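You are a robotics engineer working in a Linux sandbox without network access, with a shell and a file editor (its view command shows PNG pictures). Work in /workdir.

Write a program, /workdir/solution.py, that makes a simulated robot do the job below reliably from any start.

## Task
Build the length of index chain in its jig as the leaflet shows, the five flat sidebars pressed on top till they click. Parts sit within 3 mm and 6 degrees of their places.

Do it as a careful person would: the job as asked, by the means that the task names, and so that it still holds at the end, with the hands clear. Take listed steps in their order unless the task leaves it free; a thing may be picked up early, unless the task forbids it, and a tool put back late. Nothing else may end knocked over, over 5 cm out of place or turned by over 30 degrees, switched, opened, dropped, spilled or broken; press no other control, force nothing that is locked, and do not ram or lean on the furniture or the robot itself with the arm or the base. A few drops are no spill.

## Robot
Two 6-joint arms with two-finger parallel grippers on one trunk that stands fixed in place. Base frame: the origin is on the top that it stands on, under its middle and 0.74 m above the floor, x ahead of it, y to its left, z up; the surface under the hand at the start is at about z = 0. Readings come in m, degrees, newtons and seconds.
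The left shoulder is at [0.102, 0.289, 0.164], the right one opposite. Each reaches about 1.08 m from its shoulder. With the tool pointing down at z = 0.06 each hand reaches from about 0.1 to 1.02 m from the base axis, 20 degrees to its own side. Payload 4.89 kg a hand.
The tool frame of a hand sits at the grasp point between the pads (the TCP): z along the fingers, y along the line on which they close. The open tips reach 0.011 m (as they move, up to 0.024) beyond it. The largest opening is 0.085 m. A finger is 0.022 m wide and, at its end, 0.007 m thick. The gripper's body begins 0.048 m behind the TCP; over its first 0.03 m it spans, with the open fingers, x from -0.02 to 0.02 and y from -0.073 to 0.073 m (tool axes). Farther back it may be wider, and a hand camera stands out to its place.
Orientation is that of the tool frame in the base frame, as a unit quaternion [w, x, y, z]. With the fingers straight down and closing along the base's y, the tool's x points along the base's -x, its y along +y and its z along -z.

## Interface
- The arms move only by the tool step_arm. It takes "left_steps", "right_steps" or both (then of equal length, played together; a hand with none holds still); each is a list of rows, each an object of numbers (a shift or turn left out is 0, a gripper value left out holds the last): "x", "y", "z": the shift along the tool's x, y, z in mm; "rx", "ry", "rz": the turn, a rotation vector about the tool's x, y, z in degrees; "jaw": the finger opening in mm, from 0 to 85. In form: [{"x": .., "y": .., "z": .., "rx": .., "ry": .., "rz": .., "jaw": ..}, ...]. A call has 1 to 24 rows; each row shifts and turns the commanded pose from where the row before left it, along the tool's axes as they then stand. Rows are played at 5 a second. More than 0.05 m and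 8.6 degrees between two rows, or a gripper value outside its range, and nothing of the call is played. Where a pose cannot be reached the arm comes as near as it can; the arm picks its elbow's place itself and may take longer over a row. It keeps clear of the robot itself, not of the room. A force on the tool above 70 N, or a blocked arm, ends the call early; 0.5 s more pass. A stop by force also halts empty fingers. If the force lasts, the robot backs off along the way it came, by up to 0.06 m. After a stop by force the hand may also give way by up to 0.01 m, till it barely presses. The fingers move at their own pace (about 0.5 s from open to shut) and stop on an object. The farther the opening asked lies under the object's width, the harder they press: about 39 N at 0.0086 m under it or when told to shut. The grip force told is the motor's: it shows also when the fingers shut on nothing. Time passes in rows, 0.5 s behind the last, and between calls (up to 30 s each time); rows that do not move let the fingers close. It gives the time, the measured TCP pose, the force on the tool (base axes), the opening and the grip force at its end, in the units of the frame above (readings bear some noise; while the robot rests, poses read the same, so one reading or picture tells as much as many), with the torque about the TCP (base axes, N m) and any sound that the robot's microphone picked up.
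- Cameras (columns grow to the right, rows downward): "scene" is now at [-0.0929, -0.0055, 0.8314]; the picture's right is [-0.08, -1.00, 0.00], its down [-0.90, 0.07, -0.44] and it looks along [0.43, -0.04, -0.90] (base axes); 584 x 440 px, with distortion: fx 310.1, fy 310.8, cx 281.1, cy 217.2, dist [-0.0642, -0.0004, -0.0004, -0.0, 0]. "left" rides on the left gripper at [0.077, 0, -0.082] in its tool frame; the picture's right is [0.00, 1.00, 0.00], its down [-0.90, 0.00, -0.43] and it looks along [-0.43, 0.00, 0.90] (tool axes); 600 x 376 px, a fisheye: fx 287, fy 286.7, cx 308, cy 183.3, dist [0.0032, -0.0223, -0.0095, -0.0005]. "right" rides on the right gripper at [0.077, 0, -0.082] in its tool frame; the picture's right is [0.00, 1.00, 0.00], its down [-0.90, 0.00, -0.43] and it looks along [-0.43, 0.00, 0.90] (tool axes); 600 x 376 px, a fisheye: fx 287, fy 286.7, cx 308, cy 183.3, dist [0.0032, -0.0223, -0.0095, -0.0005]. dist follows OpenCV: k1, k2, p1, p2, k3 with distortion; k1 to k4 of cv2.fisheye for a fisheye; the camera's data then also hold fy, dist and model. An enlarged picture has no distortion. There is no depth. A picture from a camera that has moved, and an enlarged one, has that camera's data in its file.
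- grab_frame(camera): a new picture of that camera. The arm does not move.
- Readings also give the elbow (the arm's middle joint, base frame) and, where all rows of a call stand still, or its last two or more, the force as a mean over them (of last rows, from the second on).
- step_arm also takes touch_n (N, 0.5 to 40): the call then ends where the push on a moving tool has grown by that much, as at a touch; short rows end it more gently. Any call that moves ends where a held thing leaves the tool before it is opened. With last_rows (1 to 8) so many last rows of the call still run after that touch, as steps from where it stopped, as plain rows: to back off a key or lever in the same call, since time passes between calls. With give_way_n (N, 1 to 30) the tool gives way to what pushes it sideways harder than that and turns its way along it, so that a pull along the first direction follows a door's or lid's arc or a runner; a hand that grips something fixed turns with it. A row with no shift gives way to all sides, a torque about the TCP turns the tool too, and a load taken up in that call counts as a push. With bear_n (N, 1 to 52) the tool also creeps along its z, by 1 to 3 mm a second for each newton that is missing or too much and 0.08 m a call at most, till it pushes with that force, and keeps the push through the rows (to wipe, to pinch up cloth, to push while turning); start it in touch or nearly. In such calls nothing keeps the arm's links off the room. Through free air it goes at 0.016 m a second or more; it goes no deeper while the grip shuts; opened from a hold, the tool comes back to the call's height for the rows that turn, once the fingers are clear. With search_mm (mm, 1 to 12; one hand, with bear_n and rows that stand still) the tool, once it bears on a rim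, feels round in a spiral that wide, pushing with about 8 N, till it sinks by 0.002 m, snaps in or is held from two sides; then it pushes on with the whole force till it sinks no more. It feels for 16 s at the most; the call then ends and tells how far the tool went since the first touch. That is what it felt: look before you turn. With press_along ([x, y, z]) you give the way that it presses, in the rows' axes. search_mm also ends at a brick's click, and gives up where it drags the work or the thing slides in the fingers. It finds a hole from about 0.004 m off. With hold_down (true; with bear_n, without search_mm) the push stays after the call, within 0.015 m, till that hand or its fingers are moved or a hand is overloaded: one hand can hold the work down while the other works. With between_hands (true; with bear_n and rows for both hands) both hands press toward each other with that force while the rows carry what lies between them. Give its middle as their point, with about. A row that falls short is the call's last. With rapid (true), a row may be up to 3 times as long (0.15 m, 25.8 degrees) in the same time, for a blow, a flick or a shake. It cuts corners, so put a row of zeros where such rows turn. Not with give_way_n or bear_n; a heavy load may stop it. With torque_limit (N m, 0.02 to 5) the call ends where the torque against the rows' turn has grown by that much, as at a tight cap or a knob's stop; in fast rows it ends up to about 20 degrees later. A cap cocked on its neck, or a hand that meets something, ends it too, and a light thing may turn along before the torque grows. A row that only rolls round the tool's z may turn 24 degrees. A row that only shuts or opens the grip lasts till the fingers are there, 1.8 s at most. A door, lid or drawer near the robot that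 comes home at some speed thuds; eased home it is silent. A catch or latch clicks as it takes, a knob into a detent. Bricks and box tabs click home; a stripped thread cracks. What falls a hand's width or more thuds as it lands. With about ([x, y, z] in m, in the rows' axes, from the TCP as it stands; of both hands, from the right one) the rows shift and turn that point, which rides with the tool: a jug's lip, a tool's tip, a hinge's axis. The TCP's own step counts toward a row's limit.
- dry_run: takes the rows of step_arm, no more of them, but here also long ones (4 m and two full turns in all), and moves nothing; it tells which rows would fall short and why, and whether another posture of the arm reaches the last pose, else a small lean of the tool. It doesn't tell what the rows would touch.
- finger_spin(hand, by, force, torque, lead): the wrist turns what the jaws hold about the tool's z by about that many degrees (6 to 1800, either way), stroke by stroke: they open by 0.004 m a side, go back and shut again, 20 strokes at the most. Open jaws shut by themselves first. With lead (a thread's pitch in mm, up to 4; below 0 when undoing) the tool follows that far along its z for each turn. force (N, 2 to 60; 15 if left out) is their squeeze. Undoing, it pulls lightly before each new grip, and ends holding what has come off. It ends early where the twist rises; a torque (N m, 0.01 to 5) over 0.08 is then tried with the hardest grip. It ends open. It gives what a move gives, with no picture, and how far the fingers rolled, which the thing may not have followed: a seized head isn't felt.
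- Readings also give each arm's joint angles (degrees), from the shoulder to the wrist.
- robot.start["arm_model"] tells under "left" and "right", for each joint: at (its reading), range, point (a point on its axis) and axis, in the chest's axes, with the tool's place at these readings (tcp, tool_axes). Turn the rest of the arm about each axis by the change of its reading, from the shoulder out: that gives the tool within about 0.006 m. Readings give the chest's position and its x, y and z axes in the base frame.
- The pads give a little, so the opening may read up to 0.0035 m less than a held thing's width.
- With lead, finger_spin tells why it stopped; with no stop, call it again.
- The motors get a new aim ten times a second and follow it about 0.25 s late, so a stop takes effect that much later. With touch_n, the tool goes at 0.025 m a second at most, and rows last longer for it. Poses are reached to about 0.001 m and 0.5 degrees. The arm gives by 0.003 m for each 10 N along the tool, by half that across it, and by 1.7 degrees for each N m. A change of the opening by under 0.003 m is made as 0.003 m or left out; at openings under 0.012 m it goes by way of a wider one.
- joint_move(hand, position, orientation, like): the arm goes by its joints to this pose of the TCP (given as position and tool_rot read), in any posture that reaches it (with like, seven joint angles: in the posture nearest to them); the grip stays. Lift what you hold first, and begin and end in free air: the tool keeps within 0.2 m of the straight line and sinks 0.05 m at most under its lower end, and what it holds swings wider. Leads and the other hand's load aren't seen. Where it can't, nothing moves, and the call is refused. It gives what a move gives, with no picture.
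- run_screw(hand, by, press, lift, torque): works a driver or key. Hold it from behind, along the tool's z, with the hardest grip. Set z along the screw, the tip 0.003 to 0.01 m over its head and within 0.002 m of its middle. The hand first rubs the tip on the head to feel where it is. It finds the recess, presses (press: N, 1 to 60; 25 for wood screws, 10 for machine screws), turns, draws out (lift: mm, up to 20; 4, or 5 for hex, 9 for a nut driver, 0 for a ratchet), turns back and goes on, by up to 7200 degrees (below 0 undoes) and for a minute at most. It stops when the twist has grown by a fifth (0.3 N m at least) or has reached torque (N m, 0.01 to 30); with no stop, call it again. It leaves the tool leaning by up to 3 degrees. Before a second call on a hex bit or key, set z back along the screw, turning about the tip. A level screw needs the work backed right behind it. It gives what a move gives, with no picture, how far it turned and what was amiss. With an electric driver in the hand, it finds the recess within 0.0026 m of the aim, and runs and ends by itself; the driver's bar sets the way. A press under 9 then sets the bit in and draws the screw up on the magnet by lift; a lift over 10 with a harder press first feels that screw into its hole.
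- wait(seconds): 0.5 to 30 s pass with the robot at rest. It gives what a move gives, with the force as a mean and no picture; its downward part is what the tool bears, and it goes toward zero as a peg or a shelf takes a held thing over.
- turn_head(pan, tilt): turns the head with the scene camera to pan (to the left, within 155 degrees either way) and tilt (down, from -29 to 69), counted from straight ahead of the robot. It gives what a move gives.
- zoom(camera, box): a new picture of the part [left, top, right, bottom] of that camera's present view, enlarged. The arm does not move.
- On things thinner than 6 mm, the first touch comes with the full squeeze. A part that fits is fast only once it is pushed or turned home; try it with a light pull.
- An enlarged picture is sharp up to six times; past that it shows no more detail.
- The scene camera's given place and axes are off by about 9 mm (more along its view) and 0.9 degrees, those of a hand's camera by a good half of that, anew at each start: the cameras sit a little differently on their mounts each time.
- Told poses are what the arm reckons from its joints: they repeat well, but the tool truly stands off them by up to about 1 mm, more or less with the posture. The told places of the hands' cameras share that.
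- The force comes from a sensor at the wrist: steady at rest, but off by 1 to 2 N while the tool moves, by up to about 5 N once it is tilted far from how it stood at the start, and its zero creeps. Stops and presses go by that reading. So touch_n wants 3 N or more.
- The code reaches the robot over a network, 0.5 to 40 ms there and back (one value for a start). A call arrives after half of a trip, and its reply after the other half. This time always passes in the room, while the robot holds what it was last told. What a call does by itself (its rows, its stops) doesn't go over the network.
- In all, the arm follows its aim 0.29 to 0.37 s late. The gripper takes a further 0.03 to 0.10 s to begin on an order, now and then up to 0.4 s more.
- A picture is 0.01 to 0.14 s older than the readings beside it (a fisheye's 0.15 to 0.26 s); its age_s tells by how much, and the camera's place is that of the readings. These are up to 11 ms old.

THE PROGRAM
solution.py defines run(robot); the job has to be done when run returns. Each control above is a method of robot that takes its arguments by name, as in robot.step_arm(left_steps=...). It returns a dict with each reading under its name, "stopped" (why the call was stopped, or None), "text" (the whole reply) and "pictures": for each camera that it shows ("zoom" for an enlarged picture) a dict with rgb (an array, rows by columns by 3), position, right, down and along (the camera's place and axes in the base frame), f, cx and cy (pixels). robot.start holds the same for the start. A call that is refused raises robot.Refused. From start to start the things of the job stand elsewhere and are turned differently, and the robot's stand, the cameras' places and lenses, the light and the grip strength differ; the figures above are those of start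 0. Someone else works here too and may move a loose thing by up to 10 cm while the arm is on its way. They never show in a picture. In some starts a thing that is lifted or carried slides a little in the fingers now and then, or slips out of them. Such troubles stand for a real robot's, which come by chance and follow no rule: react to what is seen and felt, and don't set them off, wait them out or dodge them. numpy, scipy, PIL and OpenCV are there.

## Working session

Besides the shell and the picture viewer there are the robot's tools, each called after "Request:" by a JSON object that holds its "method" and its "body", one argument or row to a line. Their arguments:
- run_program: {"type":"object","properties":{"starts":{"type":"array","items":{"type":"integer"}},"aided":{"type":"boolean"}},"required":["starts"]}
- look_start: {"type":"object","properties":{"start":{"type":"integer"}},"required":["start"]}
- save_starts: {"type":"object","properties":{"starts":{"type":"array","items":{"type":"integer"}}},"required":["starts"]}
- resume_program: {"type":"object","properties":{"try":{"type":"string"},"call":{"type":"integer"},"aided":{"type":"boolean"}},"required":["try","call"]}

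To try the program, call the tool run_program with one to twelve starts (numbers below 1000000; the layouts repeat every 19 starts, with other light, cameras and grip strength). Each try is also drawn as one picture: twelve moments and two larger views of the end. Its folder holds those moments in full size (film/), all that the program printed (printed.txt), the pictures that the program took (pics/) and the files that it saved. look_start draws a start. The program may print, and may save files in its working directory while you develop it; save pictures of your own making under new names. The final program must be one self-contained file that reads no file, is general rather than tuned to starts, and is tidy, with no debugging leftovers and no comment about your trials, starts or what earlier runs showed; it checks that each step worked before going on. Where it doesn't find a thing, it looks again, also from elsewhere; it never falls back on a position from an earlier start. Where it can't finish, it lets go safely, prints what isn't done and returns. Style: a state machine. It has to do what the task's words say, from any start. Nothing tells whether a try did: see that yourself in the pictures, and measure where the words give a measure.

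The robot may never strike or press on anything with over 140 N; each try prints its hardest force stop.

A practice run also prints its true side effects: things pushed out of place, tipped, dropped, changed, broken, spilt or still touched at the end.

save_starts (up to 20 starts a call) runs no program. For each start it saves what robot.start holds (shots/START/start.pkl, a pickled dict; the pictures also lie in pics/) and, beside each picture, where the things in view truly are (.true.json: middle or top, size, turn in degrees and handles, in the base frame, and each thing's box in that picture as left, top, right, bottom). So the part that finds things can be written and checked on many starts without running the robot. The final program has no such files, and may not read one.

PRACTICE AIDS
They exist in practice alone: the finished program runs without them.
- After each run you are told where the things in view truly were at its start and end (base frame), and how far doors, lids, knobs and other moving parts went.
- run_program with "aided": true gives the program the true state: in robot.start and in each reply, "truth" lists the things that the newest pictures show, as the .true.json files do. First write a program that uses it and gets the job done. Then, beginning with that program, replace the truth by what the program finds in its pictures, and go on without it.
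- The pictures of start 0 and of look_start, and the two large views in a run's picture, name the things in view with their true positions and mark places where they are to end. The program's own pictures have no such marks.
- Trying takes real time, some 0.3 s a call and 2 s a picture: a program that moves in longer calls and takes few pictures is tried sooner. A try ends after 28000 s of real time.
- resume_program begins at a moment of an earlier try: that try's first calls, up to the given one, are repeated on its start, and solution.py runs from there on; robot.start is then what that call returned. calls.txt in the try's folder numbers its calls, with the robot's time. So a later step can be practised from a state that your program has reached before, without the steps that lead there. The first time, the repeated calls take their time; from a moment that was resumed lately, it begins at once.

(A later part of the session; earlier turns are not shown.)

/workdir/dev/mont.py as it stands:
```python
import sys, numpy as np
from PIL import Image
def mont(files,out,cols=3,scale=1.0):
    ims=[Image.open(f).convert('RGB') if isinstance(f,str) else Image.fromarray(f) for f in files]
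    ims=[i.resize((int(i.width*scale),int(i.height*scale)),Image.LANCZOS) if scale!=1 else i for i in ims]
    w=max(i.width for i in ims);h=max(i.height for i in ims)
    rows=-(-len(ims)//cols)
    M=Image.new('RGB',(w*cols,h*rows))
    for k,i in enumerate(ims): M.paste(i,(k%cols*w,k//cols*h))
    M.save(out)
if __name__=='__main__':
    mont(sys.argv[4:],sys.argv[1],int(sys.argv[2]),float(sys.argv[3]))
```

```bash
cd /workdir && head -c 29000 src/f_job.py
```

```text
# ---------------------------------------------------------------- the job

@dataclass(eq=False)
class Slot:
    """A place in the chain: the joints that a part goes on, and the height at which it seats."""
    kind: Kind
    joints: tuple
    seat: float

    def pose(self, jig, turn=0):
        return compose(jig, at(JOINTS[list(self.joints)].mean(0), self.seat, turn))

    def stud(self, joint):
        """The outline and the height of the top over which the part goes at a joint."""
        if 0 < joint < 5:
            return PIN_TOP, NEST + PIN
        return (PIN_TOP, POST) if self.kind is BUSHED else (BUSH_TOP, NEST + PLATE + BUSH)


def leaflet_steps():
    inner_links, outer_links = ((0, 1), (4, 5), (2, 3)), ((1, 2), (3, 4))
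    return ([Slot(PIN_LINK, outer_links[1], NEST)]
            + [Slot(BUSHED, joints, NEST + PLATE) for joints in inner_links]
            + [Slot(ROLLER, (joint,), NEST + 2 * PLATE) for joint in range(6)]
            + [Slot(INNER, joints, NEST + BUSH) for joints in inner_links]
            + [Slot(OUTER, joints, NEST + BUSH + PLATE) for joints in outer_links])


@dataclass(eq=False)
class Grip:
    """A way to take a part: the hand's turn from it, its lean, and its shift along it."""
    part: Part
    turn: float
    pitch: float
    shift: float

    @property
    def jaw(self):
        return self.part.kind.width + 12

    @property
    def handy(self):
        """Whether the part can go straight into the chain from this grip."""
        return abs(self.pitch) <= 15 and not self.shift

    @property
    def corner(self):
        """How far the lean drops a corner of the finger tips."""
        return 11 * abs(np.sin(np.radians(self.pitch)))

    def pose(self):
        kind, pose = self.part.kind, self.part.pose
        yaw = self.turn + (pose[3] if kind.half else 0)
        tips = max(pose[2] + (-3 if kind.half else 3), (REST if pose[2] > REST else 0) + 1 + self.corner)
        point = at(pose[:2] + self.shift * unit(yaw), tips, yaw, self.pitch)
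        return compose(point, at((0, 0), tip_reach(self.jaw)))


# The (lean, shift) of grips, from the plain one to those for parts in awkward places.
GRIP_STYLES = ([(0, 0)],
               [(pitch, 0) for pitch in (8, -8, 15, -15)],
               list(itertools.product((0, 15, -15, 25, -25, 35, -35, 45, -45), (22, -22, 0))))
PRESSES = (30, 42, 52)


class State(Enum):
    SURVEY = auto()         # park the arms, find the jig
    CALIBRATE = auto()      # measure the cameras against the jig, find the parts
    CHOOSE = auto()         # take the next step, pick a part and go above it
    SEARCH = auto()         # look again, from elsewhere
    INSPECT = auto()        # look closely at the part
    GRASP = auto()
    CARRY = auto()
    SET_DOWN = auto()       # put the part on the bench, to take it afresh
    AIM = auto()            # measure the part in the fingers and the studs that it goes on
    INSERT = auto()
    VERIFY = auto()
    PRESS = auto()
    RECOVER = auto()
    RETIRE = auto()         # let go, take the hands away
    END = auto()


class Job:
    def __init__(self, robot):
        self.link = Link(robot)
        self.arms = [Arm(self.link, name) for name in ("right", "left")]
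        self.bench = Bench()
        self.todo = leaflet_steps()
        self.scene_mount = None
        self.lookouts = self.new_lookouts()
        self.grip = self.slot = None
        self.held = None        # the held part's pose in the frame of the hand
        self.target = None      # the pose at which it is to seat
        self.attempts = self.setbacks = 0

    def run(self):
        state = State.SURVEY
        while state is not State.END:
            try:
                state = getattr(self, state.name.lower())()
            except Setback as setback:
                print(f"{state.name}: {setback}")
                self.setbacks += 1
                state = (State.END if state is State.RETIRE
                         else State.RECOVER if self.setbacks < 40 else State.RETIRE)
        for slot in self.todo:
            print(f"Not done: the {slot.kind.name} on joints {slot.joints}")
        if not self.todo:
            print("The chain is built.")

    # ------------------------------------------------------------ getting about

    def shape(self, arm):
        shape = hand_shape(arm.opening())
        if self.held is not None and arm is self.arm:
            shape = np.vstack([shape, self.grip.part.balls(self.held)])
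        return shape

    def travel(self, arm, goal, then=None):
        """Go to the goal, if there is a clear way."""
        poses = self.bench.route(arm, self.shape(arm), goal, then) if arm.may_reach(goal) else None
        if poses:
            arm.follow(poses)
        return bool(poses)

    def park(self, arm):
        """Swing an arm up and behind, out of the other arm's way and the scene camera's view."""
        if not arm.parked and self.travel(arm, arm.around(420, 0, HIGH + 40)):
            arm.follow(arm.path(arm.aim, arm.around(500, -152, 600), curved=True))
            arm.parked = True
        return arm.parked

    def park_all(self):
        for arm in self.arms * 2:
            self.park(arm)

    def use(self, arm):
        for other in self.arms:
            if other is not arm and not self.park(other):
                raise Setback(f"the {other.name} arm finds no way to its parking place")
        self.arm = arm
        if arm.parked:
            arm.parked = False
            arm.follow(arm.path(arm.aim, arm.around(420, 0, HIGH + 40), curved=True))

    def fit_arms(self):
        """The arms whose cameras are measured, the one in use first."""
        return sorted((arm for arm in self.arms if arm.jig is not None), key=lambda arm: arm is not self.arm)

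    # ------------------------------------------------------------ looking

    def note(self, view, middle, half):
        self.bench.note(find_parts(view, middle, half, {slot.kind for slot in self.todo}))

    def scan_bench(self):
        """Find everything afresh with the scene camera."""
        self.park_all()
        wide = View(self.link.picture("scene"), self.scene_mount)
        self.bench.set_furniture(wide)
        self.bench.parts = []
        for middle in itertools.product((100, 480), (480, 20, -440)):
            picture = self.link.enlarge("scene", wide, box(at(middle, 0), 250, 290, 0))
            self.note(View(picture, self.scene_mount), middle, 288)

    def look_over(self, spot):
        """Bring a hand's camera to bear on a spot. Gives its view, or None."""
        for arm in self.fit_arms() or [self.arm]:
            poses = [at(spot[:2] - back * unit(yaw), z, yaw)
                     for back, z in ((0, MIDDLE + 30), (150, HIGH)) for yaw in range(0, 360, 45)]
            poses = [pose for pose in poses if arm.may_reach(pose)]
            if poses:
                self.use(arm)
            for pose in sorted(poses, key=lambda pose: pose[2] + abs(arm.twist(pose)) / 2):
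                if self.travel(arm, pose):
                    return arm.look()
        return None

    @staticmethod
    def new_lookouts():
        spots = [np.array(spot, float) for spot in itertools.product((40, 420, -160), (0, 260, -260, 600, -600))]
        return ([None] + spots) * 2

    def calibrate_hand(self, arm, jig):
        self.use(arm)
        arm.set_jaw(85)
        if not any(self.travel(arm, at(jig, MIDDLE + 30, yaw)) for yaw in (0, 45, -45, 90, -90)):
            return
        seen = find_jig(arm.look())
        jig = jig if seen is None else seen
        views = []
        for x, turn in ((-35, 0), (110, 0), (60, 90), (-20, 180), (60, 270)):
            if len(views) < 4 and self.travel(arm, compose(jig, at((x, 0), 115, turn))):
                views.append(arm.look(box(compose(jig, at((x - 25 * unit(turn)[0], 0), 0)), 90, 45, 20)))
        if len(views) >= 3:
            mount, jig, support = calibrate(views, jig, arm.mount, 6, jig, 20)
            if support > 0.7:
                arm.mount, arm.jig = mount, jig

    def measure_held(self, points=()):
        """Find the part in the fingers, in a picture that also shows the points."""
        arm, kind = self.arm, self.grip.part.kind
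        view = arm.look([*box_round(kind, compose(arm.pose(), self.held), 10), *points])
        inside = view.within(arm.pose())
        for spans in ((6, 0.5, 3, 0.5, 6, 0.5), (22, 0.5, 12, 0.5, 24, 0.5)):
            held, support = locate_part(inside, kind, self.held, spans)
            if support > 0.5:
                self.held = held
                return view
        return None

    # ------------------------------------------------------------ states

    def survey(self):
        for arm in self.arms:
            if not self.bench.furniture:
                arm.back_off(HIGH)
        self.park_all()
        for pan, tilt in ((0, 66), (-15, 58), (15, 58)):
            self.link.call("turn_head", pan=pan, tilt=tilt)
            wide = View(self.link.picture("scene"), np.zeros(6))
            jig = find_jig(wide)
            if jig is not None:
                self.bench.set_jig(jig)
                self.bench.set_furniture(wide)
                self.jig_sighting = View(self.link.enlarge("scene", wide, box(jig, 230, 90, 0)), np.zeros(6)), jig
                return State.CALIBRATE
        raise Setback("the jig is not in sight")

    def calibrate(self):
        view, rough = self.jig_sighting
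        for arm in self.arms * 2:
            if arm.jig is None:
                self.calibrate_hand(arm, rough)
        if not self.fit_arms():
            raise Setback("neither hand could measure the jig")
        jig = self.fit_arms()[0].jig
        self.bench.set_jig(jig)
        self.scene_mount = calibrate([view], rough, np.zeros(6), 9, jig, 0.01)[0]
        self.scan_bench()
        return State.CHOOSE

    def grips(self, arm, parts, styles):
        """The grips in these styles that the arm has room for, the best first."""
        grips = [Grip(part, turn, pitch, shift) for part in parts for pitch, shift in styles
                 for turn in range(0, 360, 180 if part.kind.half else 20) if part.kind.half or not shift]
        costs = {}
        for grip in grips:
            pose = grip.pose()
            room = self.room(arm, grip) if arm.may_reach(pose) else -1
            if room > 0:
                costs[grip] = (abs(grip.pitch) + abs(grip.shift) / 4 + abs(arm.twist(pose)) / 30 - min(room, 10)
                               + 30 * (1 - grip.part.score + grip.part.failures) + gap(pose, arm.aim) / 200)
        return sorted(costs, key=costs.get)

    def room(self, arm, grip):
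        pose, shape = grip.pose(), hand_shape(grip.jaw)
        poses = [backed(pose, pose[2] + rise) for rise in (0, 15, 40)]
        return self.bench.clearance(np.array([arm.balls(pose, shape) for pose in poses]), grip.part).min()

    def choose(self):
        if not self.todo:
            return State.RETIRE
        kind = self.todo[0].kind
        parts = [part for part in self.bench.parts if part.kind is kind and part.failures < 4]
        for styles, arm in itertools.product(GRIP_STYLES, self.fit_arms()):
            for grip in self.grips(arm, parts, styles):
                self.use(arm)
                if abs(arm.opening() - grip.jaw) > 2:
                    arm.set_jaw(grip.jaw)
                if self.travel(arm, backed(grip.pose(), LOW), grip.pose()):
                    self.grip = grip
                    return State.INSPECT
        for part in parts:
            part.failures += 2
        return State.SEARCH

    def search(self):
        if not self.lookouts:
            print(f"No {self.todo[0].kind.name} is to be found within reach")
            return State.RETIRE
        spot = self.lookouts.pop(0)
        if spot is None:
            self.scan_bench()
        else:
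            view = self.look_over(spot)
            if view:
                self.note(view, spot, 288)
        return State.CHOOSE

    def inspect(self):
        arm, grip, part = self.arm, self.grip, self.grip.part
        part.failures += 1
        expected = part.pose
        self.note(arm.look(), part.pose, 192)
        if part not in self.bench.parts or gap(part.pose, expected) > 25:
            return State.CHOOSE
        guess = part.pose if part.kind.half else at(part.pose, part.pose[2], arm.aim[3])
        view = arm.look(box_round(part.kind, guess, 14))
        for kind in (part.kind, *LOOKALIKES[part.kind]):
            pose, support = locate_part(view, kind, guess, (9, 9, 0.7, 6, 0, 0))
            if min(support, view.support(moved(pose, kind.marks))) > 0.5:
                break
        else:
            self.bench.parts.remove(part)
            raise Setback(f"the {part.kind.name} is not where it was seen")
        part.pose = at(pose, pose[2], expected[3] + wrap(pose[3] - expected[3], 180))
        part.kind, part.score = kind, 1.0
        if kind is not self.todo[0].kind or self.room(arm, grip) < -1:
            return State.CHOOSE
        hover = backed(grip.pose(), grip.pose()[2] + 25)
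        return State.CHOOSE if arm.hindrance(arm.path(arm.aim, hover) + [grip.pose()]) else State.GRASP

    def grasp(self):
        arm, grip, part = self.arm, self.grip, self.grip.part
        goal = grip.pose()
        arm.home_in(backed(goal, goal[2] + 25), 0.6)
        beyond = 5 if part.kind.half and part.pose[2] < REST else 0
        if arm.feel((backed(goal, goal[2] - beyond) - backed(goal, arm.aim[2]))[:3], 4, slow=10):
            tips = placed(arm.pose(), (0, 0, -tip_reach(grip.jaw)))[2] - grip.corner
            if tips > part.pose[2] + (PLATE - 1.8 if part.kind.half else 10):
                raise Setback(f"a finger came down on something beside the {part.kind.name}")
            arm.play([arm.aim + at((0, 0), 1.4)])
        arm.set_jaw(0)
        if abs(arm.opening() - part.kind.width) > 4:
            raise Setback(f"the fingers shut to {arm.opening():.0f} mm, not on the {part.kind.name}")
        tool = arm.pose()
        along, _, down = local(tool, part.pose[:3])
        self.held, self.attempts = at((along, 0), down, 0, -tool[4]), 0
        self.bench.parts.remove(part)
        arm.back_off()
        return State.CARRY if grip.handy else State.SET_DOWN

    def hand_for(self, pose):
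        """The pose of the hand that puts the held part at a pose."""
        return compose(pose, inverse(self.held))

    def carry(self):
        arm = self.arm
        for slot in (slot for slot in self.todo if slot.kind is self.todo[0].kind):
            seats = sorted((slot.pose(arm.jig, turn) for turn in (0, 180)), key=lambda seat: abs(arm.twist(seat)))
            for seat, side in itertools.product(seats, (52, -52)):
                offset = side * unit(arm.jig[3] + 90) + slot.kind.half * unit(seat[3])
                beside = at(seat[:2] + offset, NEST + PIN + 20, seat[3])
                if self.travel(arm, self.hand_for(beside), self.hand_for(seat)):
                    self.slot, self.target = slot, seat
                    return State.AIM
        return State.SET_DOWN

    def set_down(self):
        arm, part = self.arm, self.grip.part
        self.measure_held()
        shape = self.shape(arm)
        spots = [at(spot, 0, yaw) for spot in itertools.product(range(160, 560, 40), range(-320, 321, 40))
                 for yaw in range(0, 360, 45)]
        room = self.bench.clearance(np.array([part.balls(spot) for spot in spots]) * (1, 1, 1, 0.99))
        spots = [spot for spot, free in zip(spots, room)
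                 if free > 25 and all(gap(spot, other.base) > 300 for other in self.arms)]
        for spot in sorted(spots, key=lambda spot: gap(spot, arm.jig) + 2 * abs(arm.twist(spot))):
            goal = self.hand_for(spot)
            if self.bench.clearance(arm.balls(goal, shape)) > 5 and self.travel(arm, raised(goal, goal[2] + 70), goal):
                break
        else:
            raise Setback(f"there is no room to set the {part.kind.name} down")
        arm.go(raised(goal, goal[2] + 25))
        arm.feel(np.array([0, 0, -30.0]), 4, slow=18)
        self.let_go()
        self.bench.parts.append(Part(part.kind, spot))
        return State.CHOOSE

    def let_go(self):
        self.arm.set_jaw(self.grip.jaw)
        self.held = None
        self.arm.back_off()

    def aim(self):
        arm, slot = self.arm, self.slot
        nominal = slot.pose(arm.jig)
        view = self.measure_held(box_round(slot.kind, raised(nominal, POST), 0) if slot.kind is not PIN_LINK else ())
        if view is None:
            print(f"The {slot.kind.name} can't be made out in the fingers")
            return State.SET_DOWN
        if abs(self.held[4]) > 20 or abs(self.held[0]) > 14:
            return State.SET_DOWN
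        if slot.kind is not PIN_LINK:
            studs = []
            for joint in slot.joints:
                outline, top = slot.stud(joint)
                guess = compose(arm.jig, at(JOINTS[joint], top))
                pose, support = locate(view, outline, guess, (3, 3, 0, 0, 0, 0))
                studs.append(pose[:2] if support > 0.6 else guess[:2])
            yaw = self.target[3] + (wrap(heading(studs[1] - studs[0]) - self.target[3], 180) if slot.kind.half else 0)
            self.target = at(np.mean(studs, 0), slot.seat, yaw)
        return State.INSERT

    def insert(self):
        arm, slot = self.arm, self.slot
        entry = NEST + PLATE if slot.kind is PIN_LINK else max(slot.stud(joint)[1] for joint in slot.joints)
        arm.go(self.hand_for(raised(self.target, NEST + PIN + 12)))
        arm.home_in(self.hand_for(raised(self.target, entry + 3.5)), 0.3)
        arm.feel(np.array([0, 0, slot.seat - 2 - entry - 3.5]), 7, slow=entry)
        short = compose(arm.pose(), self.held)[2] - slot.seat
        if short > 3:
            short = compose(arm.bear(12, search_mm=3), self.held)[2] - slot.seat
        if short > 3:
            self.attempts += 1
            raise Setback(f"the {slot.kind.name} stopped {short:.0f} mm above its seat")
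        self.let_go()
        return State.VERIFY

    def height_in_slot(self):
        """How far above its seat the part lies; None if it isn't lying square in its place."""
        kind = self.slot.kind
        view = self.arm.look(box_round(kind, self.target, 14))
        pose, support = locate_part(view, kind, self.target + at((0, 0), 1), (3, 3, 4.5, 2, 3, 3))
        error = compose(inverse(self.target), pose)
        return error[2] if support > 0.5 and gap(error, (0, 0)) < 4 and np.abs(error[3:]).max() < 4 else None

    def verify(self):
        height = self.height_in_slot()
        if height is None or height > 3:
            raise Setback(f"the {self.slot.kind.name} does not lie in its seat")
        return State.PRESS if self.slot.kind.flat else self.tick_off()

    def tick_off(self):
        self.todo.remove(self.slot)
        self.lookouts = self.new_lookouts()
        return State.CHOOSE

    def press(self):
        arm = self.arm
        arm.set_jaw(0)
        arm.go(raised(self.target, self.slot.seat + PLATE + tip_reach(12) + 10))
        arm.feel(np.array([0, 0, -13.0]), 5, slow=8)
        self.link.sounds.clear()
        for force in PRESSES:
            arm.bear(force)
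            if self.link.sounds:
                break
        arm.go(raised(arm.aim, LOW), self.grip.jaw)
        height = self.height_in_slot()
        if height is None or not self.link.sounds:
            raise Setback(f"the {self.slot.kind.name} did not click home")
        return self.tick_off()

    def recover(self):
        arm = self.arm
        if self.scene_mount is None:
            return State.SURVEY
        if self.held is not None and abs(arm.opening() - self.grip.part.kind.width) < 4:
            arm.go(raised(arm.aim, max(arm.aim[2], LOW)))
            return State.CARRY if self.grip.handy and self.attempts < 3 else State.SET_DOWN
        self.let_go()
        return State.CHOOSE

    def retire(self):
        if self.held is not None:
            self.set_down()
        self.arm.back_off()
        self.travel(self.arm, self.arm.around(420, 0, HIGH))
        return State.END


def run(robot):
    Job(robot).run()
```

```bash
cd /workdir && tail -c +29001 src/f_job.py; cat dev/log.py dev/pics.py dev/lib.py
```

```text
# ---- development wrapper: logs states and fits, records calls
import pickle as _pickle, time as _time
np.set_printoptions(precision=2, suppress=True, linewidth=200)
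_L=open('log.txt','w'); _S={}
def _log(*a): print(*a,file=_L,flush=True)
_print=print
def print(*a,**k):
    _print(*a,**k)
    if 'file' not in k: _print('!!',*a,file=_L,flush=True)
class _Rec:
    def __init__(s,robot): s._r=robot; s.start=robot.start; s.Refused=robot.Refused; s.log=[('start',{},s._thin(robot.start))]
    def _thin(s,rep):
        rep=dict(rep)
        if 'pictures' in rep: rep['pictures']={c:{k:v for k,v in p.items() if k!='rgb'} for c,p in rep['pictures'].items()}
        return rep
    def __getattr__(s,name):
        def f(**k):
            rep=getattr(s._r,name)(**k); s.log.append((name,k,s._thin(rep))); _S['n']=len(s.log)-1
            if rep.get('stopped') and 'as was asked' not in rep['stopped']: _log('   stop',_S['n'],rep['stopped'])
            if rep.get('heard'): _log('   heard',_S['n'],rep['heard'],k.get('bear_n'))
            if k.get('search_mm'): _log('   searched',_S['n'],[l for l in rep['text'].split('\n') if not l.startswith(('left','right','chest','head','time'))])
            return rep
        return f
def _wrap_state(name):
    f=getattr(Job,name)
    def g(self):
        _S['job']=self
        _log(f"{name.upper()} call {_S.get('n',0)} t={self.link.readings['time_s']} {self.arm.name}")
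        r=f(self)
        if name=='choose' and r is State.INSPECT: g_=self.grip; _log('   grip',self.arm.name,g_.part.kind.name,g_.part.pose[:4],g_.turn,g_.pitch,g_.shift,'room',round(float(self.room(self.arm,g_)),1))
        if name=='calibrate': _log('   jigs',[a.jig for a in self.arms],'scene',self.scene_mount)
        if name=='grasp': _log('   held guess',self.held,self.arm.opening(),self.arm.reading('grasp_force'))
        if name=='aim': _log('   target',self.slot.joints,compose(inverse(self.slot.pose(self.arm.jig)),self.target))
        return r
    setattr(Job,name,g)
for _s in State:
    if _s is not State.END: _wrap_state(_s.name.lower())
_scan=Job.scan_bench
def _scan2(self):
    _scan(self); _log('   parts',[(p.kind.name[:5],*p.pose[[0,1,3]].round().astype(int).tolist(),round(float(p.score),2)) for p in self.bench.parts])
Job.scan_bench=_scan2
_lp=locate_part
def locate_part(view,kind,guess,spans):
    p,s=_lp(view,kind,guess,spans); d=p-guess
    _log('   fit',_S['n'],kind.name,p,'d',d,'rim/marks',round(float(view.support(moved(p,kind.rim))),2),round(float(view.support(moved(p,kind.marks))),2)); return p,s
_lo=locate
def locate(view,outline,guess,spans):
    p,s=_lo(view,outline,guess,spans)
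    if len(outline)<60: _log('   stud',compose(inverse(guess),p)[:2],round(float(s),2))
    return p,s
_cal=calibrate
def calibrate(views,roughs,mount,*a):
    r=_cal(views,roughs,mount,*a); _log('   cal',len(views),r[0]-mount,r[1],round(float(r[2]),2)); return r
_feel=Arm.feel
def _feel2(self,shift,force,slow):
    z=self.aim[2]; r=_feel(self,shift,force,slow); j=_S['job']
    _log('   feel',_S['n'],r,'z',round(float(self.pose()[2]),1),'left',round(float(self.pose()[2]-z-shift[2]),1),self.reading('ft_force'),'' if j.held is None else compose(self.pose(),j.held)); return r
Arm.feel=_feel2
_run=run
def run(robot):
    r=_Rec(robot); t=_time.time()
    try: _run(r)
    finally:
        _pickle.dump(r.log,open('rec.pkl','wb')); _log('END',len(r.log),'calls',round(_time.time()-t),'s real')
import sys,glob,pickle
sys.path.insert(0,'/workdir/dev')
from mont import mont
def files(run):
    """call index in rec.pkl -> picture file"""
    log=pickle.load(open(f'/workdir/runs/{run}/rec.pkl','rb'))
    out={}
    for i,(n,k,r) in enumerate(log):
        for c in r.get('pictures',{}):
            out.setdefault(i,[]).append(c)
    fs=sorted(glob.glob(f'/workdir/runs/{run}/pics/*.png'),key=lambda f:int(f.split('/')[-1].split('_')[0]))
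    fs=[f for f in fs if not f.split('/')[-1].startswith('000_')]
    return dict(zip([i for i in out if i],fs))
if __name__=='__main__':
    F=files(sys.argv[1]); fs=[F[int(i)] for i in sys.argv[4:]]; print(fs)
    mont(fs,'/workdir/tmp/a.png',int(sys.argv[2]),float(sys.argv[3]))
import pickle,sys,time,glob,json
sys.path.insert(0,'/workdir/dev')
from mont import mont
for _f in sorted(glob.glob('/workdir/src/[a-e]*.py')): exec(compile(open(_f).read(),_f,'exec'))
np.set_printoptions(precision=2,suppress=True,linewidth=200)
def load(s): return pickle.load(open(f'/workdir/data/{s}.pkl','rb'))
KINDS_ALL=(PIN_LINK,BUSHED,ROLLER,INNER,OUTER)
def truth(d):
    out=[]
    for t in d['truth'].values():
        k=[k for k in KINDS_ALL if t['name'].endswith(k.name)]
        if k and not any(np.hypot(*(np.array(t['centre'][:2])*1000-p[:2]))<5 for _,p in out): out.append((k[0],at(np.array(t['centre'])*1000,t['foot_top_z'][0]*1000,t['yaw'])))
    return out
```

Request:
{"method": "run_program", "body": {
  "starts": [27,30,34,35,33,20,31,37]
}}

```text
start 27: the program ran to its end; ended at 712 s after 481 calls; force stops 0; side effects: none; picture: runs/018_start27/film.png
truly, at the start (base frame, m): pin link middle [0.528, 0.264, 0.022], turned -145.0 degrees; bushed sidebar middle [0.494, -0.061, 0.014], turned 48.0 degrees; chain roller middle [0.368, 0.342, 0.009], turned 174.0 degrees; chain roller middle [0.361, 0.243, 0.009], turned -23.0 degrees; bushed sidebar middle [0.467, -0.281, 0.014], turned -103.0 degrees; chain roller middle [0.216, 0.016, 0.009], turned -87.0 degrees; chain roller middle [0.036, 0.135, 0.009], turned -177.0 degrees; bushed sidebar middle [0.403, -0.162, 0.014], turned 80.0 degrees; chain roller middle [0.422, 0.043, 0.009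], turned -90.0 degrees; chain roller middle [0.103, 0.044, 0.009], turned -131.0 degrees; inner sidebar middle [0.201, -0.444, 0.016], turned -94.0 degrees; inner sidebar middle [0.261, -0.448, 0.016], turned -94.0 degrees; inner sidebar middle [0.32, -0.453, 0.016], turned -94.0 degrees; outer sidebar middle [0.38, -0.457, 0.016], turned -94.0 degrees; outer sidebar middle [0.44, -0.462, 0.016], turned -94.0 degrees; parts bin middle [0.724, 0.27, 0.038], turned -94.0 degrees
truly, at the end (base frame, m): pin link middle [0.34, -0.184, 0.034], turned 90.0 degrees; bushed sidebar middle [0.34, -0.247, 0.031], turned -90.0 degrees; chain roller middle [0.368, 0.342, 0.009], turned 174.0 degrees; chain roller middle [0.361, 0.243, 0.009], turned -23.0 degrees; bushed sidebar middle [0.34, 0.007, 0.031], turned -90.0 degrees; chain roller middle [0.216, 0.016, 0.009], turned -87.0 degrees; chain roller middle [0.036, 0.135, 0.009], turned -177.0 degrees; bushed sidebar middle [0.403, -0.162, 0.014], turned 80.0 degrees; chain roller middle [0.422, 0.043, 0.009], turned -90.0 degrees; chain roller middle [0.103, 0.044, 0.009], turned -131.0 degrees; inner sidebar middle [0.201, -0.444, 0.016], turned -94.0 degrees; inner sidebar middle [0.261, -0.448, 0.016], turned -94.0 degrees; inner sidebar middle [0.32, -0.453, 0.016], turned -94.0 degrees; outer sidebar middle [0.38, -0.457, 0.016], turned -94.0 degrees; outer sidebar middle [0.44, -0.462, 0.016], turned -94.0 degrees; sidebar rest middle [0.32, -0.453, 0.007], turned -94.0 degrees
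No bushed sidebar is to be found within reach
Not done: the bushed sidebar on joints (2, 3)
Not done: the roller on joints (0,)
Not done: the roller on joints (1,)
Not done: the roller on joints (2,)
Not done: the roller on joints (3,)
Not done: the roller on joints (4,)
Not done: the roller on joints (5,)
Not done: the inner sidebar on joints (0, 1)
Not done: the inner sidebar on joints (4, 5)
Not done: the inner sidebar on joints (2, 3)
Not done: the outer sidebar on joints (1, 2)
Not done: the outer sidebar on joints (3, 4)

start 30: the program ran to its end; ended at 784 s after 527 calls; force stops 0; side effects: none; picture: runs/018_start30/film.png
truly, at the start (base frame, m): pin link middle [0.374, 0.284, 0.022], turned -137.0 degrees; bushed sidebar middle [0.109, -0.077, 0.014], turned -28.0 degrees; chain roller middle [0.374, 0.161, 0.009], turned 12.0 degrees; chain roller middle [0.392, 0.404, 0.009], turned 128.0 degrees; bushed sidebar middle [0.449, -0.032, 0.014], turned 167.0 degrees; chain roller middle [0.152, 0.017, 0.009], turned -25.0 degrees; chain roller middle [0.325, 0.385, 0.009], turned 81.0 degrees; bushed sidebar middle [0.466, -0.311, 0.014], turned -56.0 degrees; chain roller middle [0.473, 0.241, 0.009], turned -155.0 degrees; chain roller middle [0.477, 0.112, 0.009], turned 49.0 degrees; inner sidebar middle [0.226, -0.52, 0.016], turned -72.0 degrees; inner sidebar middle [0.283, -0.501, 0.016], turned -72.0 degrees; inner sidebar middle [0.341, -0.483, 0.016], turned -72.0 degrees; outer sidebar middle [0.398, -0.465, 0.016], turned -72.0 degrees; outer sidebar middle [0.455, -0.447, 0.016], turned -72.0 degrees; chain leaflet middle [0.641, -0.141, 0.133], turned -86.0 degrees
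truly, at the end (base frame, m): pin link middle [0.34, -0.183, 0.034], turned 90.0 degrees; bushed sidebar middle [0.34, 0.007, 0.031], turned -89.0 degrees; chain roller middle [0.34, -0.025, 0.031], turned -59.0 degrees; chain roller middle [0.34, -0.151, 0.031], turned 17.0 degrees; bushed sidebar middle [0.34, -0.247, 0.031], turned 90.0 degrees; chain roller middle [0.34, 0.039, 0.031], turned -53.0 degrees; chain roller middle [0.34, -0.215, 0.031], turned -120.0 degrees; bushed sidebar middle [0.341, -0.12, 0.031], turned -90.0 degrees; chain roller middle [0.34, -0.278, 0.031], turned 128.0 degrees; chain roller middle [0.341, -0.087, 0.031], turned -21.0 degrees; inner sidebar middle [0.341, -0.12, 0.043], turned 90.0 degrees; inner sidebar middle [0.34, -0.247, 0.043], turned 90.0 degrees; inner sidebar middle [0.34, 0.007, 0.043], turned 91.0 degrees; outer sidebar middle [0.341, -0.056, 0.048], turned 90.0 degrees; outer sidebar middle [0.34, -0.183, 0.048], turned 90.0 degrees; sidebar rest middle [0.345, -0.482, 0.007], turned -72.0 degrees
CARRY: stopped in row 4 (left hand): the held thing left the tool; the commanded pose is now the measured one
GRASP: stopped in row 4 (right hand): the held thing left the tool; the commanded pose is now the measured one
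The chain is built.

start 34: the program ran to its end; ended at 733 s after 480 calls; force stops 0; side effects: none; picture: runs/018_start34/film.png
truly, at the start (base frame, m): pin link middle [0.317, 0.215, 0.022], turned 91.0 degrees; bushed sidebar middle [0.463, -0.279, 0.014], turned 110.0 degrees; chain roller middle [0.269, 0.034, 0.009], turned 36.0 degrees; chain roller middle [0.2, 0.363, 0.009], turned -177.0 degrees; bushed sidebar middle [0.439, -0.146, 0.014], turned 56.0 degrees; chain roller middle [0.431, 0.276, 0.009], turned 86.0 degrees; chain roller middle [0.172, 0.068, 0.009], turned 140.0 degrees; bushed sidebar middle [0.434, 0.001, 0.014], turned -88.0 degrees; chain roller middle [0.158, 0.25, 0.009], turned -148.0 degrees; chain roller middle [0.483, 0.086, 0.009], turned 4.0 degrees; inner sidebar middle [0.225, -0.42, 0.016], turned -83.0 degrees; inner sidebar middle [0.285, -0.413, 0.016], turned -83.0 degrees; inner sidebar middle [0.344, -0.406, 0.016], turned -83.0 degrees; outer sidebar middle [0.404, -0.399, 0.016], turned -83.0 degrees; outer sidebar middle [0.464, -0.393, 0.016], turned -83.0 degrees; chain leaflet middle [0.671, -0.08, 0.133], turned -74.0 degrees
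truly, at the end (base frame, m): pin link middle [0.34, -0.184, 0.034], turned 89.0 degrees; bushed sidebar middle [0.34, 0.007, 0.031], turned 90.0 degrees; chain roller middle [0.34, -0.152, 0.031], turned -54.0 degrees; chain roller middle [0.34, -0.279, 0.031], turned 161.0 degrees; bushed sidebar middle [0.34, -0.121, 0.031], turned 90.0 degrees; chain roller middle [0.341, -0.089, 0.031], turned -4.0 degrees; chain roller middle [0.34, 0.039, 0.031], turned 109.0 degrees; bushed sidebar middle [0.34, -0.247, 0.031], turned -90.0 degrees; chain roller middle [0.34, -0.216, 0.031], turned -136.0 degrees; chain roller middle [0.34, -0.025, 0.031], turned -66.0 degrees; inner sidebar middle [0.34, -0.247, 0.043], turned -90.0 degrees; inner sidebar middle [0.34, -0.121, 0.043], turned -90.0 degrees; inner sidebar middle [0.34, 0.007, 0.043], turned 90.0 degrees; outer sidebar middle [0.34, -0.057, 0.048], turned -89.0 degrees; outer sidebar middle [0.34, -0.184, 0.048], turned -91.0 degrees; spacer middle [0.704, 0.42, 0.013], turned -116.0 degrees
GRASP: stopped in row 4 (left hand): the held thing left the tool; the commanded pose is now the measured one
INSERT: the inner sidebar stopped 4 mm above its seat
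The chain is built.

start 35: the program ran to its end; ended at 670 s after 468 calls; force stops 0; side effects: none; picture: runs/018_start35/film.png
truly, at the start (base frame, m): pin link middle [0.147, -0.047, 0.022], turned 6.0 degrees; bushed sidebar middle [0.465, 0.277, 0.014], turned -151.0 degrees; chain roller middle [0.088, 0.072, 0.009], turned -149.0 degrees; chain roller middle [0.38, -0.034, 0.009], turned 143.0 degrees; bushed sidebar middle [0.4, -0.226, 0.014], turned 113.0 degrees; chain roller middle [0.159, 0.305, 0.009], turned -104.0 degrees; chain roller middle [0.453, 0.027, 0.009], turned 156.0 degrees; bushed sidebar middle [0.086, -0.165, 0.014], turned 77.0 degrees; chain roller middle [0.402, 0.13, 0.009], turned -120.0 degrees; chain roller middle [0.46, -0.082, 0.009], turned -52.0 degrees; inner sidebar middle [0.224, -0.437, 0.016], turned -83.0 degrees; inner sidebar middle [0.283, -0.43, 0.016], turned -83.0 degrees; inner sidebar middle [0.343, -0.422, 0.016], turned -83.0 degrees; outer sidebar middle [0.402, -0.415, 0.016], turned -83.0 degrees; outer sidebar middle [0.462, -0.407, 0.016], turned -83.0 degrees; chain leaflet middle [0.634, -0.178, 0.133], turned -91.0 degrees
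truly, at the end (base frame, m): pin link middle [0.29, -0.183, 0.034], turned -90.0 degrees; bushed sidebar middle [0.29, -0.12, 0.031], turned 90.0 degrees; chain roller middle [0.291, -0.215, 0.031], turned 177.0 degrees; chain roller middle [0.29, 0.038, 0.031], turned 94.0 degrees; bushed sidebar middle [0.29, -0.247, 0.031], turned 90.0 degrees; chain roller middle [0.289, -0.278, 0.031], turned -113.0 degrees; chain roller middle [0.291, -0.152, 0.031], turned 106.0 degrees; bushed sidebar middle [0.29, 0.007, 0.031], turned 90.0 degrees; chain roller middle [0.291, -0.025, 0.031], turned 169.0 degrees; chain roller middle [0.29, -0.088, 0.031], turned -103.0 degrees; inner sidebar middle [0.29, -0.12, 0.043], turned -90.0 degrees; inner sidebar middle [0.29, -0.247, 0.043], turned -90.0 degrees; inner sidebar middle [0.29, 0.007, 0.043], turned 90.0 degrees; outer sidebar middle [0.29, -0.057, 0.048], turned -90.0 degrees; outer sidebar middle [0.29, -0.183, 0.048], turned 90.0 degrees; sidebar rest middle [0.344, -0.422, 0.007], turned -83.0 degrees
The chain is built.

start 33: the program ran to its end; ended at 687 s after 497 calls; force stops 0; side effects: none; picture: runs/018_start33/film.png
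truly, at the start (base frame, m): pin link middle [0.324, 0.286, 0.022], turned 40.0 degrees; bushed sidebar middle [0.404, 0.184, 0.014], turned -162.0 degrees; chain roller middle [0.55, 0.327, 0.009], turned -48.0 degrees; chain roller middle [0.135, 0.173, 0.009], turned -133.0 degrees; bushed sidebar middle [0.449, 0.002, 0.014], turned -159.0 degrees; chain roller middle [0.415, 0.276, 0.009], turned 64.0 degrees; chain roller middle [0.18, 0.064, 0.009], turned -3.0 degrees; bushed sidebar middle [0.458, -0.138, 0.014], turned 177.0 degrees; chain roller middle [0.229, -0.132, 0.009], turned -145.0 degrees; chain roller middle [0.195, 0.25, 0.009], turned 176.0 degrees; inner sidebar middle [0.176, -0.299, 0.016], turned -104.0 degrees; inner sidebar middle [0.234, -0.314, 0.016], turned -104.0 degrees; inner sidebar middle [0.292, -0.329, 0.016], turned -104.0 degrees; outer sidebar middle [0.351, -0.343, 0.016], turned -104.0 degrees; outer sidebar middle [0.409, -0.358, 0.016], turned -104.0 degrees; chain leaflet middle [0.654, -0.041, 0.133], turned -96.0 degrees
truly, at the end (base frame, m): pin link middle [0.34, -0.133, 0.034], turned -90.0 degrees; bushed sidebar middle [0.34, -0.07, 0.031], turned 90.0 degrees; chain roller middle [0.339, -0.166, 0.031], turned -138.0 degrees; chain roller middle [0.34, -0.039, 0.031], turned -166.0 degrees; bushed sidebar middle [0.34, -0.197, 0.031], turned 91.0 degrees; chain roller middle [0.34, -0.102, 0.031], turned -24.0 degrees; chain roller middle [0.34, 0.025, 0.031], turned -33.0 degrees; bushed sidebar middle [0.34, 0.057, 0.031], turned 90.0 degrees; chain roller middle [0.34, 0.088, 0.031], turned -170.0 degrees; chain roller middle [0.34, -0.229, 0.031], turned -155.0 degrees; inner sidebar middle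 [0.34, 0.057, 0.043], turned -90.0 degrees; inner sidebar middle [0.34, -0.197, 0.043], turned -89.0 degrees; inner sidebar middle [0.34, -0.07, 0.043], turned -90.0 degrees; outer sidebar middle [0.34, -0.007, 0.048], turned -90.0 degrees; outer sidebar middle [0.34, -0.133, 0.048], turned -90.0 degrees; spacer middle [0.703, 0.47, 0.013], turned -116.0 degrees
GRASP: stopped in row 4 (right hand): the held thing left the tool; the commanded pose is now the measured one
The chain is built.

start 20: the program ran to its end; ended at 801 s after 539 calls; force stops 0; side effects: none; picture: runs/018_start20/film.png
truly, at the start (base frame, m): pin link middle [0.408, 0.374, 0.022], turned -148.0 degrees; bushed sidebar middle [0.084, 0.012, 0.014], turned -101.0 degrees; chain roller middle [0.274, 0.235, 0.009], turned -166.0 degrees; chain roller middle [0.173, 0.253, 0.009], turned 3.0 degrees; bushed sidebar middle [0.451, -0.08, 0.014], turned -104.0 degrees; chain roller middle [0.416, 0.068, 0.009], turned -57.0 degrees; chain roller middle [0.425, 0.188, 0.009], turned 84.0 degrees; bushed sidebar middle [0.22, 0.01, 0.014], turned -139.0 degrees; chain roller middle [0.551, 0.248, 0.009], turned 12.0 degrees; chain roller middle [0.322, 0.327, 0.009], turned -175.0 degrees; inner sidebar middle [0.354, -0.425, 0.016], turned -106.0 degrees; inner sidebar middle [0.411, -0.441, 0.016], turned -106.0 degrees; inner sidebar middle [0.469, -0.458, 0.016], turned -106.0 degrees; outer sidebar middle [0.526, -0.475, 0.016], turned -106.0 degrees; outer sidebar middle [0.584, -0.492, 0.016], turned -106.0 degrees; spacer middle [0.704, 0.42, 0.013], turned -116.0 degrees
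truly, at the end (base frame, m): pin link middle [0.341, -0.183, 0.034], turned 90.0 degrees; bushed sidebar middle [0.34, -0.12, 0.031], turned -90.0 degrees; chain roller middle [0.34, -0.024, 0.031], turned -135.0 degrees; chain roller middle [0.341, -0.216, 0.031], turned 32.0 degrees; bushed sidebar middle [0.34, -0.247, 0.031], turned -90.0 degrees; chain roller middle [0.34, 0.038, 0.031], turned -8.0 degrees; chain roller middle [0.341, -0.088, 0.031], turned 134.0 degrees; bushed sidebar middle [0.34, 0.007, 0.031], turned -90.0 degrees; chain roller middle [0.34, -0.151, 0.031], turned 59.0 degrees; chain roller middle [0.34, -0.279, 0.031], turned -158.0 degrees; inner sidebar middle [0.34, 0.007, 0.043], turned 90.0 degrees; inner sidebar middle [0.34, -0.247, 0.043], turned 89.0 degrees; inner sidebar middle [0.34, -0.12, 0.043], turned 90.0 degrees; outer sidebar middle [0.341, -0.183, 0.048], turned 90.0 degrees; outer sidebar middle [0.341, -0.056, 0.048], turned 90.0 degrees; sidebar rest middle [0.469, -0.458, 0.007], turned -106.0 degrees
The chain is built.

start 31: the program ran to its end; ended at 692 s after 499 calls; force stops 0; side effects: none; picture: runs/018_start31/film.png
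truly, at the start (base frame, m): pin link middle [0.088, 0.058, 0.022], turned 83.0 degrees; bushed sidebar middle [0.466, -0.185, 0.014], turned -139.0 degrees; chain roller middle [0.379, 0.301, 0.009], turned 75.0 degrees; chain roller middle [0.563, 0.19, 0.009], turned 152.0 degrees; bushed sidebar middle [0.42, 0.172, 0.014], turned 10.0 degrees; chain roller middle [0.325, 0.154, 0.009], turned -148.0 degrees; bushed sidebar middle [0.135, -0.282, 0.014], turned 5.0 degrees; chain roller middle [0.174, -0.039, 0.009], turned 170.0 degrees; chain roller middle [0.255, 0.311, 0.009], turned 31.0 degrees; inner sidebar middle [0.324, -0.435, 0.016], turned -98.0 degrees; inner sidebar middle [0.384, -0.443, 0.016], turned -98.0 degrees; inner sidebar middle [0.443, -0.452, 0.016], turned -98.0 degrees; outer sidebar middle [0.503, -0.46, 0.016], turned -98.0 degrees; outer sidebar middle [0.562, -0.468, 0.016], turned -98.0 degrees; spacer middle [0.704, 0.42, 0.013], turned -116.0 degrees; parts bin middle [0.724, 0.4, 0.038], turned -87.0 degrees
truly, at the end (base frame, m): pin link middle [0.34, -0.183, 0.034], turned 90.0 degrees; bushed sidebar middle [0.34, -0.247, 0.031], turned 90.0 degrees; chain roller middle [0.34, -0.088, 0.031], turned -15.0 degrees; chain roller middle [0.34, -0.152, 0.031], turned 82.0 degrees; bushed sidebar middle [0.34, 0.007, 0.031], turned -90.0 degrees; chain roller middle [0.34, -0.025, 0.031], turned 142.0 degrees; chain roller middle [0.34, -0.279, 0.031], turned -67.0 degrees; bushed sidebar middle [0.34, -0.12, 0.031], turned -90.0 degrees; chain roller middle [0.34, 0.039, 0.031], turned 139.0 degrees; chain roller middle [0.341, -0.216, 0.031], turned 84.0 degrees; inner sidebar middle [0.34, 0.007, 0.043], turned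 90.0 degrees; inner sidebar middle [0.34, -0.247, 0.043], turned 90.0 degrees; inner sidebar middle [0.34, -0.12, 0.043], turned 90.0 degrees; outer sidebar middle [0.34, -0.056, 0.048], turned 90.0 degrees; outer sidebar middle [0.34, -0.183, 0.048], turned 90.0 degrees; sidebar rest middle [0.444, -0.452, 0.007], turned -98.0 degrees
The chain is built.

start 37: the program ran to its end; ended at 1259 s after 1064 calls; force stops 0; side effects: none; picture: runs/018_start37/film.png
truly, at the start (base frame, m): pin link middle [0.044, 0.63, 0.022], turned -75.0 degrees; bushed sidebar middle [-0.038, 0.306, 0.014], turned -125.0 degrees; chain roller middle [0.056, 0.283, 0.009], turned 52.0 degrees; chain roller middle [0.174, 0.636, 0.009], turned -1.0 degrees; bushed sidebar middle [0.116, -0.023, 0.014], turned 143.0 degrees; chain roller middle [0.14, 0.155, 0.009], turned 176.0 degrees; chain roller middle [0.317, 0.489, 0.009], turned -2.0 degrees; bushed sidebar middle [0.349, -0.052, 0.014], turned -1.0 degrees; chain roller middle [0.352, 0.323, 0.009], turned 91.0 degrees; chain roller middle [0.349, 0.414, 0.009], turned 43.0 degrees; inner sidebar middle [0.08, -0.203, 0.016], turned -78.0 degrees; inner sidebar middle [0.139, -0.191, 0.016], turned -78.0 degrees; inner sidebar middle [0.198, -0.178, 0.016], turned -78.0 degrees; outer sidebar middle [0.256, -0.166, 0.016], turned -78.0 degrees; outer sidebar middle [0.315, -0.153, 0.016], turned -78.0 degrees; chain leaflet middle [0.576, 0.117, 0.133], turned -93.0 degrees
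truly, at the end (base frame, m): pin link middle [0.24, 0.116, 0.034], turned 90.0 degrees; bushed sidebar middle [0.24, 0.307, 0.031], turned -90.0 degrees; chain roller middle [0.24, 0.211, 0.031], turned 58.0 degrees; chain roller middle [0.24, 0.021, 0.031], turned 169.0 degrees; bushed sidebar middle [0.24, 0.179, 0.031], turned 91.0 degrees; chain roller middle [0.241, 0.147, 0.031], turned -154.0 degrees; chain roller middle [0.241, 0.085, 0.031], turned -133.0 degrees; bushed sidebar middle [0.24, 0.053, 0.031], turned -90.0 degrees; chain roller middle [0.24, 0.338, 0.031], turned 117.0 degrees; chain roller middle [0.24, 0.275, 0.031], turned 78.0 degrees; inner sidebar middle [0.24, 0.053, 0.043], turned -90.0 degrees; inner sidebar middle [0.24, 0.307, 0.044], turned 91.0 degrees; inner sidebar middle [0.24, 0.179, 0.043], turned -89.0 degrees; outer sidebar middle [0.257, -0.166, 0.016], turned -78.0 degrees; outer sidebar middle [0.315, -0.153, 0.016], turned -78.0 degrees
INSERT: the left arm fell short
PRESS: the inner sidebar did not click home
INSPECT: the inner sidebar is not where it was seen
INSPECT: the inner sidebar is not where it was seen
INSPECT: the inner sidebar is not where it was seen
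INSPECT: the inner sidebar is not where it was seen
INSPECT: the inner sidebar is not where it was seen
INSPECT: the inner sidebar is not where it was seen
INSPECT: the inner sidebar is not where it was seen
INSPECT: the inner sidebar is not where it was seen
INSPECT: the inner sidebar is not where it was seen
INSPECT: the inner sidebar is not where it was seen
INSPECT: the inner sidebar is not where it was seen
No inner sidebar is to be found within reach
Not done: the inner sidebar on joints (0, 1)
Not done: the outer sidebar on joints (1, 2)
Not done: the outer sidebar on joints (3, 4)
```

```bash
cd /workdir && head -70 runs/018_start27/log.txt | cut -c1-330; echo ...; tail -5 runs/018_start27/log.txt; for s in 27 30 34 35 33 20 31 37; do tail -1 runs/018_start$s/log.txt; done
```

```text
SURVEY call 0 t=0.0 right
CALIBRATE call 12 t=22.4 right
   cal 4 [-3.3   2.76 -0.52  0.42 -0.16  0.14] [ 339.86 -120.05    0.    -90.11    0.      0.  ] 1.0
   cal 4 [-3.63  0.31  0.46 -0.09 -0.12  0.11] [ 339.99 -120.24    0.    -90.21    0.      0.  ] 1.0
   cal 1 [-1.58  4.62 -9.1  -0.21 -0.11  0.47] [ 339.99 -120.24    0.    -90.21    0.      0.  ] 0.95
   parts [('rolle', 218, 16, 0, 0.98), ('rolle', 38, 137, 0, 0.98), ('rolle', 106, 46, 0, 0.98), ('inner', 200, -444, 85, 0.98), ('inner', 260, -449, 85, 0.98), ('inner', 320, -454, 85, 0.98), ('rolle', 370, 340, 0, 0.98), ('rolle', 362, 242, 0, 0.98), ('pin l', 526, 260, 35, 0.92), ('rolle', 422, 42, 0, 0.98), ('bushe', 494, -6
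   jigs [array([ 339.86, -120.05,    0.  ,  -90.11,    0.  ,    0.  ]), array([ 339.99, -120.24,    0.  ,  -90.21,    0.  ,    0.  ])] scene [-1.58  4.62 -9.1  -0.21 -0.11  0.47]
CHOOSE call 63 t=109.0 left
   grip left pin link [526.5 260.    0.   35. ] 0 0 0 room 55.1
INSPECT call 68 t=125.8 left
   fit 70 pin link [528.21 263.64   0.49  34.58   0.     0.  ] d [ 0.21  2.14  0.49 -0.42  0.    0.  ] rim/marks 0.93 1.0
GRASP call 71 t=125.8 left
   feel 74 True z 22.6 left 4.6 [-0.9, 0.0, 1.1] 
   held guess [  0.05   0.   -23.41   0.    -0.25   0.  ] 29.9 43.6
CARRY call 77 t=135.5 left
AIM call 79 t=140.2 left
   fit 80 pin link [ -0.21  -0.02 -23.5   -0.    -0.09  -0.02] d [-0.27 -0.02 -0.1  -0.    0.17 -0.02] rim/marks 0.85 0.96
   target (3, 4) [0. 0. 0. 0. 0. 0.]
INSERT call 80 t=140.2 left
   feel 87 True z 35.7 left 2.3 [0.2, 1.1, 0.8] [ 339.42 -184.29   12.2   -89.92    0.16    0.06]
VERIFY call 89 t=152.4 left
   fit 90 pin link [ 339.62 -184.5    11.69  -89.98   -0.13    0.13] d [-0.13 -0.76 -1.31  0.23 -0.13  0.13] rim/marks 0.93 1.0
CHOOSE call 90 t=152.4 left
   grip left bushed sidebar [ 466.5 -282.5    0.    75. ] 180 0 0 room 44.2
INSPECT call 92 t=154.7 left
   fit 94 bushed sidebar [ 467.03 -280.93    0.28   76.52    0.      0.  ] d [0.53 0.07 0.28 1.52 0.   0.  ] rim/marks 0.9 0.99
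GRASP call 95 t=154.7 left
   feel 97 True z 22.4 left 4.4 [-0.7, 0.2, 0.7] 
   held guess [ -0.5    0.   -23.62   0.     0.16   0.  ] 29.9 43.7
CARRY call 100 t=163.4 left
AIM call 102 t=165.9 left
   fit 103 bushed sidebar [ -0.33  -0.03 -23.79  -0.06   0.14  -0.07] d [ 0.17 -0.03 -0.17 -0.06 -0.02 -0.07] rim/marks 0.85 0.91
   stud [ 0.03 -0.08] 1.0
   stud [ 0.13 -0.09] 1.0
   target (0, 1) [ 0.08 -0.09  0.   -0.01  0.    0.  ]
INSERT call 103 t=165.9 left
   feel 111 True z 40.8 left 2.1 [-0.4, 1.2, 0.2] [340.11   6.43  17.01 -90.22  -0.1    0.01]
VERIFY call 113 t=183.0 left
   fit 114 bushed sidebar [339.76   6.66  17.17 -90.13   0.01  -0.04] d [-0.62 -0.02 -0.63  0.1   0.01 -0.04] rim/marks 0.93 0.73
CHOOSE call 114 t=183.0 left
   grip left bushed sidebar [493.5 -62.5   0.   50. ] 0 0 0 room 58.8
INSPECT call 116 t=188.6 left
   fit 118 bushed sidebar [494.16 -61.37   0.02  48.21   0.    -0.  ] d [-5.34 -4.87  0.02  3.21  0.   -0.  ] rim/marks 0.87 0.95
GRASP call 119 t=188.6 left
   feel 121 True z 22.4 left 4.4 [-0.1, 0.1, -0.1] 
   held guess [  0.46   0.   -24.08   0.    -0.1    0.  ] 29.9 43.8
CARRY call 124 t=197.8 left
AIM call 126 t=202.9 left
   fit 127 bushed sidebar [  0.41  -0.06 -23.81  -0.03  -0.23  -0.23] d [-0.04 -0.06  0.27 -0.03 -0.12 -0.23] rim/marks 0.9 0.93
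   stud [ 0.58 -0.01] 1.0
   stud [-0.13  0.54] 1.0
   target (4, 5) [0.22 0.26 0.   0.51 0.   0.  ]
INSERT call 127 t=202.9 left
   feel 135 False z 40.9 left 2.3 [-0.5, -1.0, 2.3] [ 340.   -247.54   17.09  -90.03   -0.07   -0.07]
VERIFY call 137 t=220.2 left
   fit 138 bushed sidebar [ 340.02 -246.67   17.58  -89.91    2.04    0.07] d [ 0.24  0.79 -0.22 -0.2   2.04  0.07] rim/marks 0.82 0.58
CHOOSE call 138 t=220.2 left
SEARCH call 138 t=220.2 left
   parts [('rolle', 38, 137, 0, 0.98), ('rolle', 218, 16, 0, 0.98), ('rolle', 104, 46, 0, 0.98), ('inner', 200, -444, 85, 0.98), ('inner', 260, -449, 85, 0.98), ('inner', 320, -454, 85, 0.99), ('rolle', 370, 340, 0, 0.98), ('rolle', 362, 242, 0, 0.98), ('rolle', 422, 42, 0, 0.98), ('bushe', 402, -162, 80, 0.71), ('outer', 378, -
CHOOSE call 149 t=233.1 left
SEARCH call 149 t=233.1 left
CHOOSE call 154 t=250.2 left
SEARCH call 154 t=250.2 left
CHOOSE call 164 t=261.1 left
SEARCH call 164 t=261.1 left
CHOOSE call 174 t=269.0 left
SEARCH call 174 t=269.0 left
CHOOSE call 179 t=279.3 left
SEARCH call 179 t=279.3 left
CHOOSE call 193 t=308.6 right
...
!! Not done: the inner sidebar on joints (4, 5)
!! Not done: the inner sidebar on joints (2, 3)
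!! Not done: the outer sidebar on joints (1, 2)
!! Not done: the outer sidebar on joints (3, 4)
END 482 calls 634 s real
END 482 calls 634 s real
END 528 calls 1105 s real
END 481 calls 1219 s real
END 469 calls 1033 s real
END 498 calls 1102 s real
END 540 calls 1076 s real
END 500 calls 1003 s real
END 1065 calls 1517 s real
```

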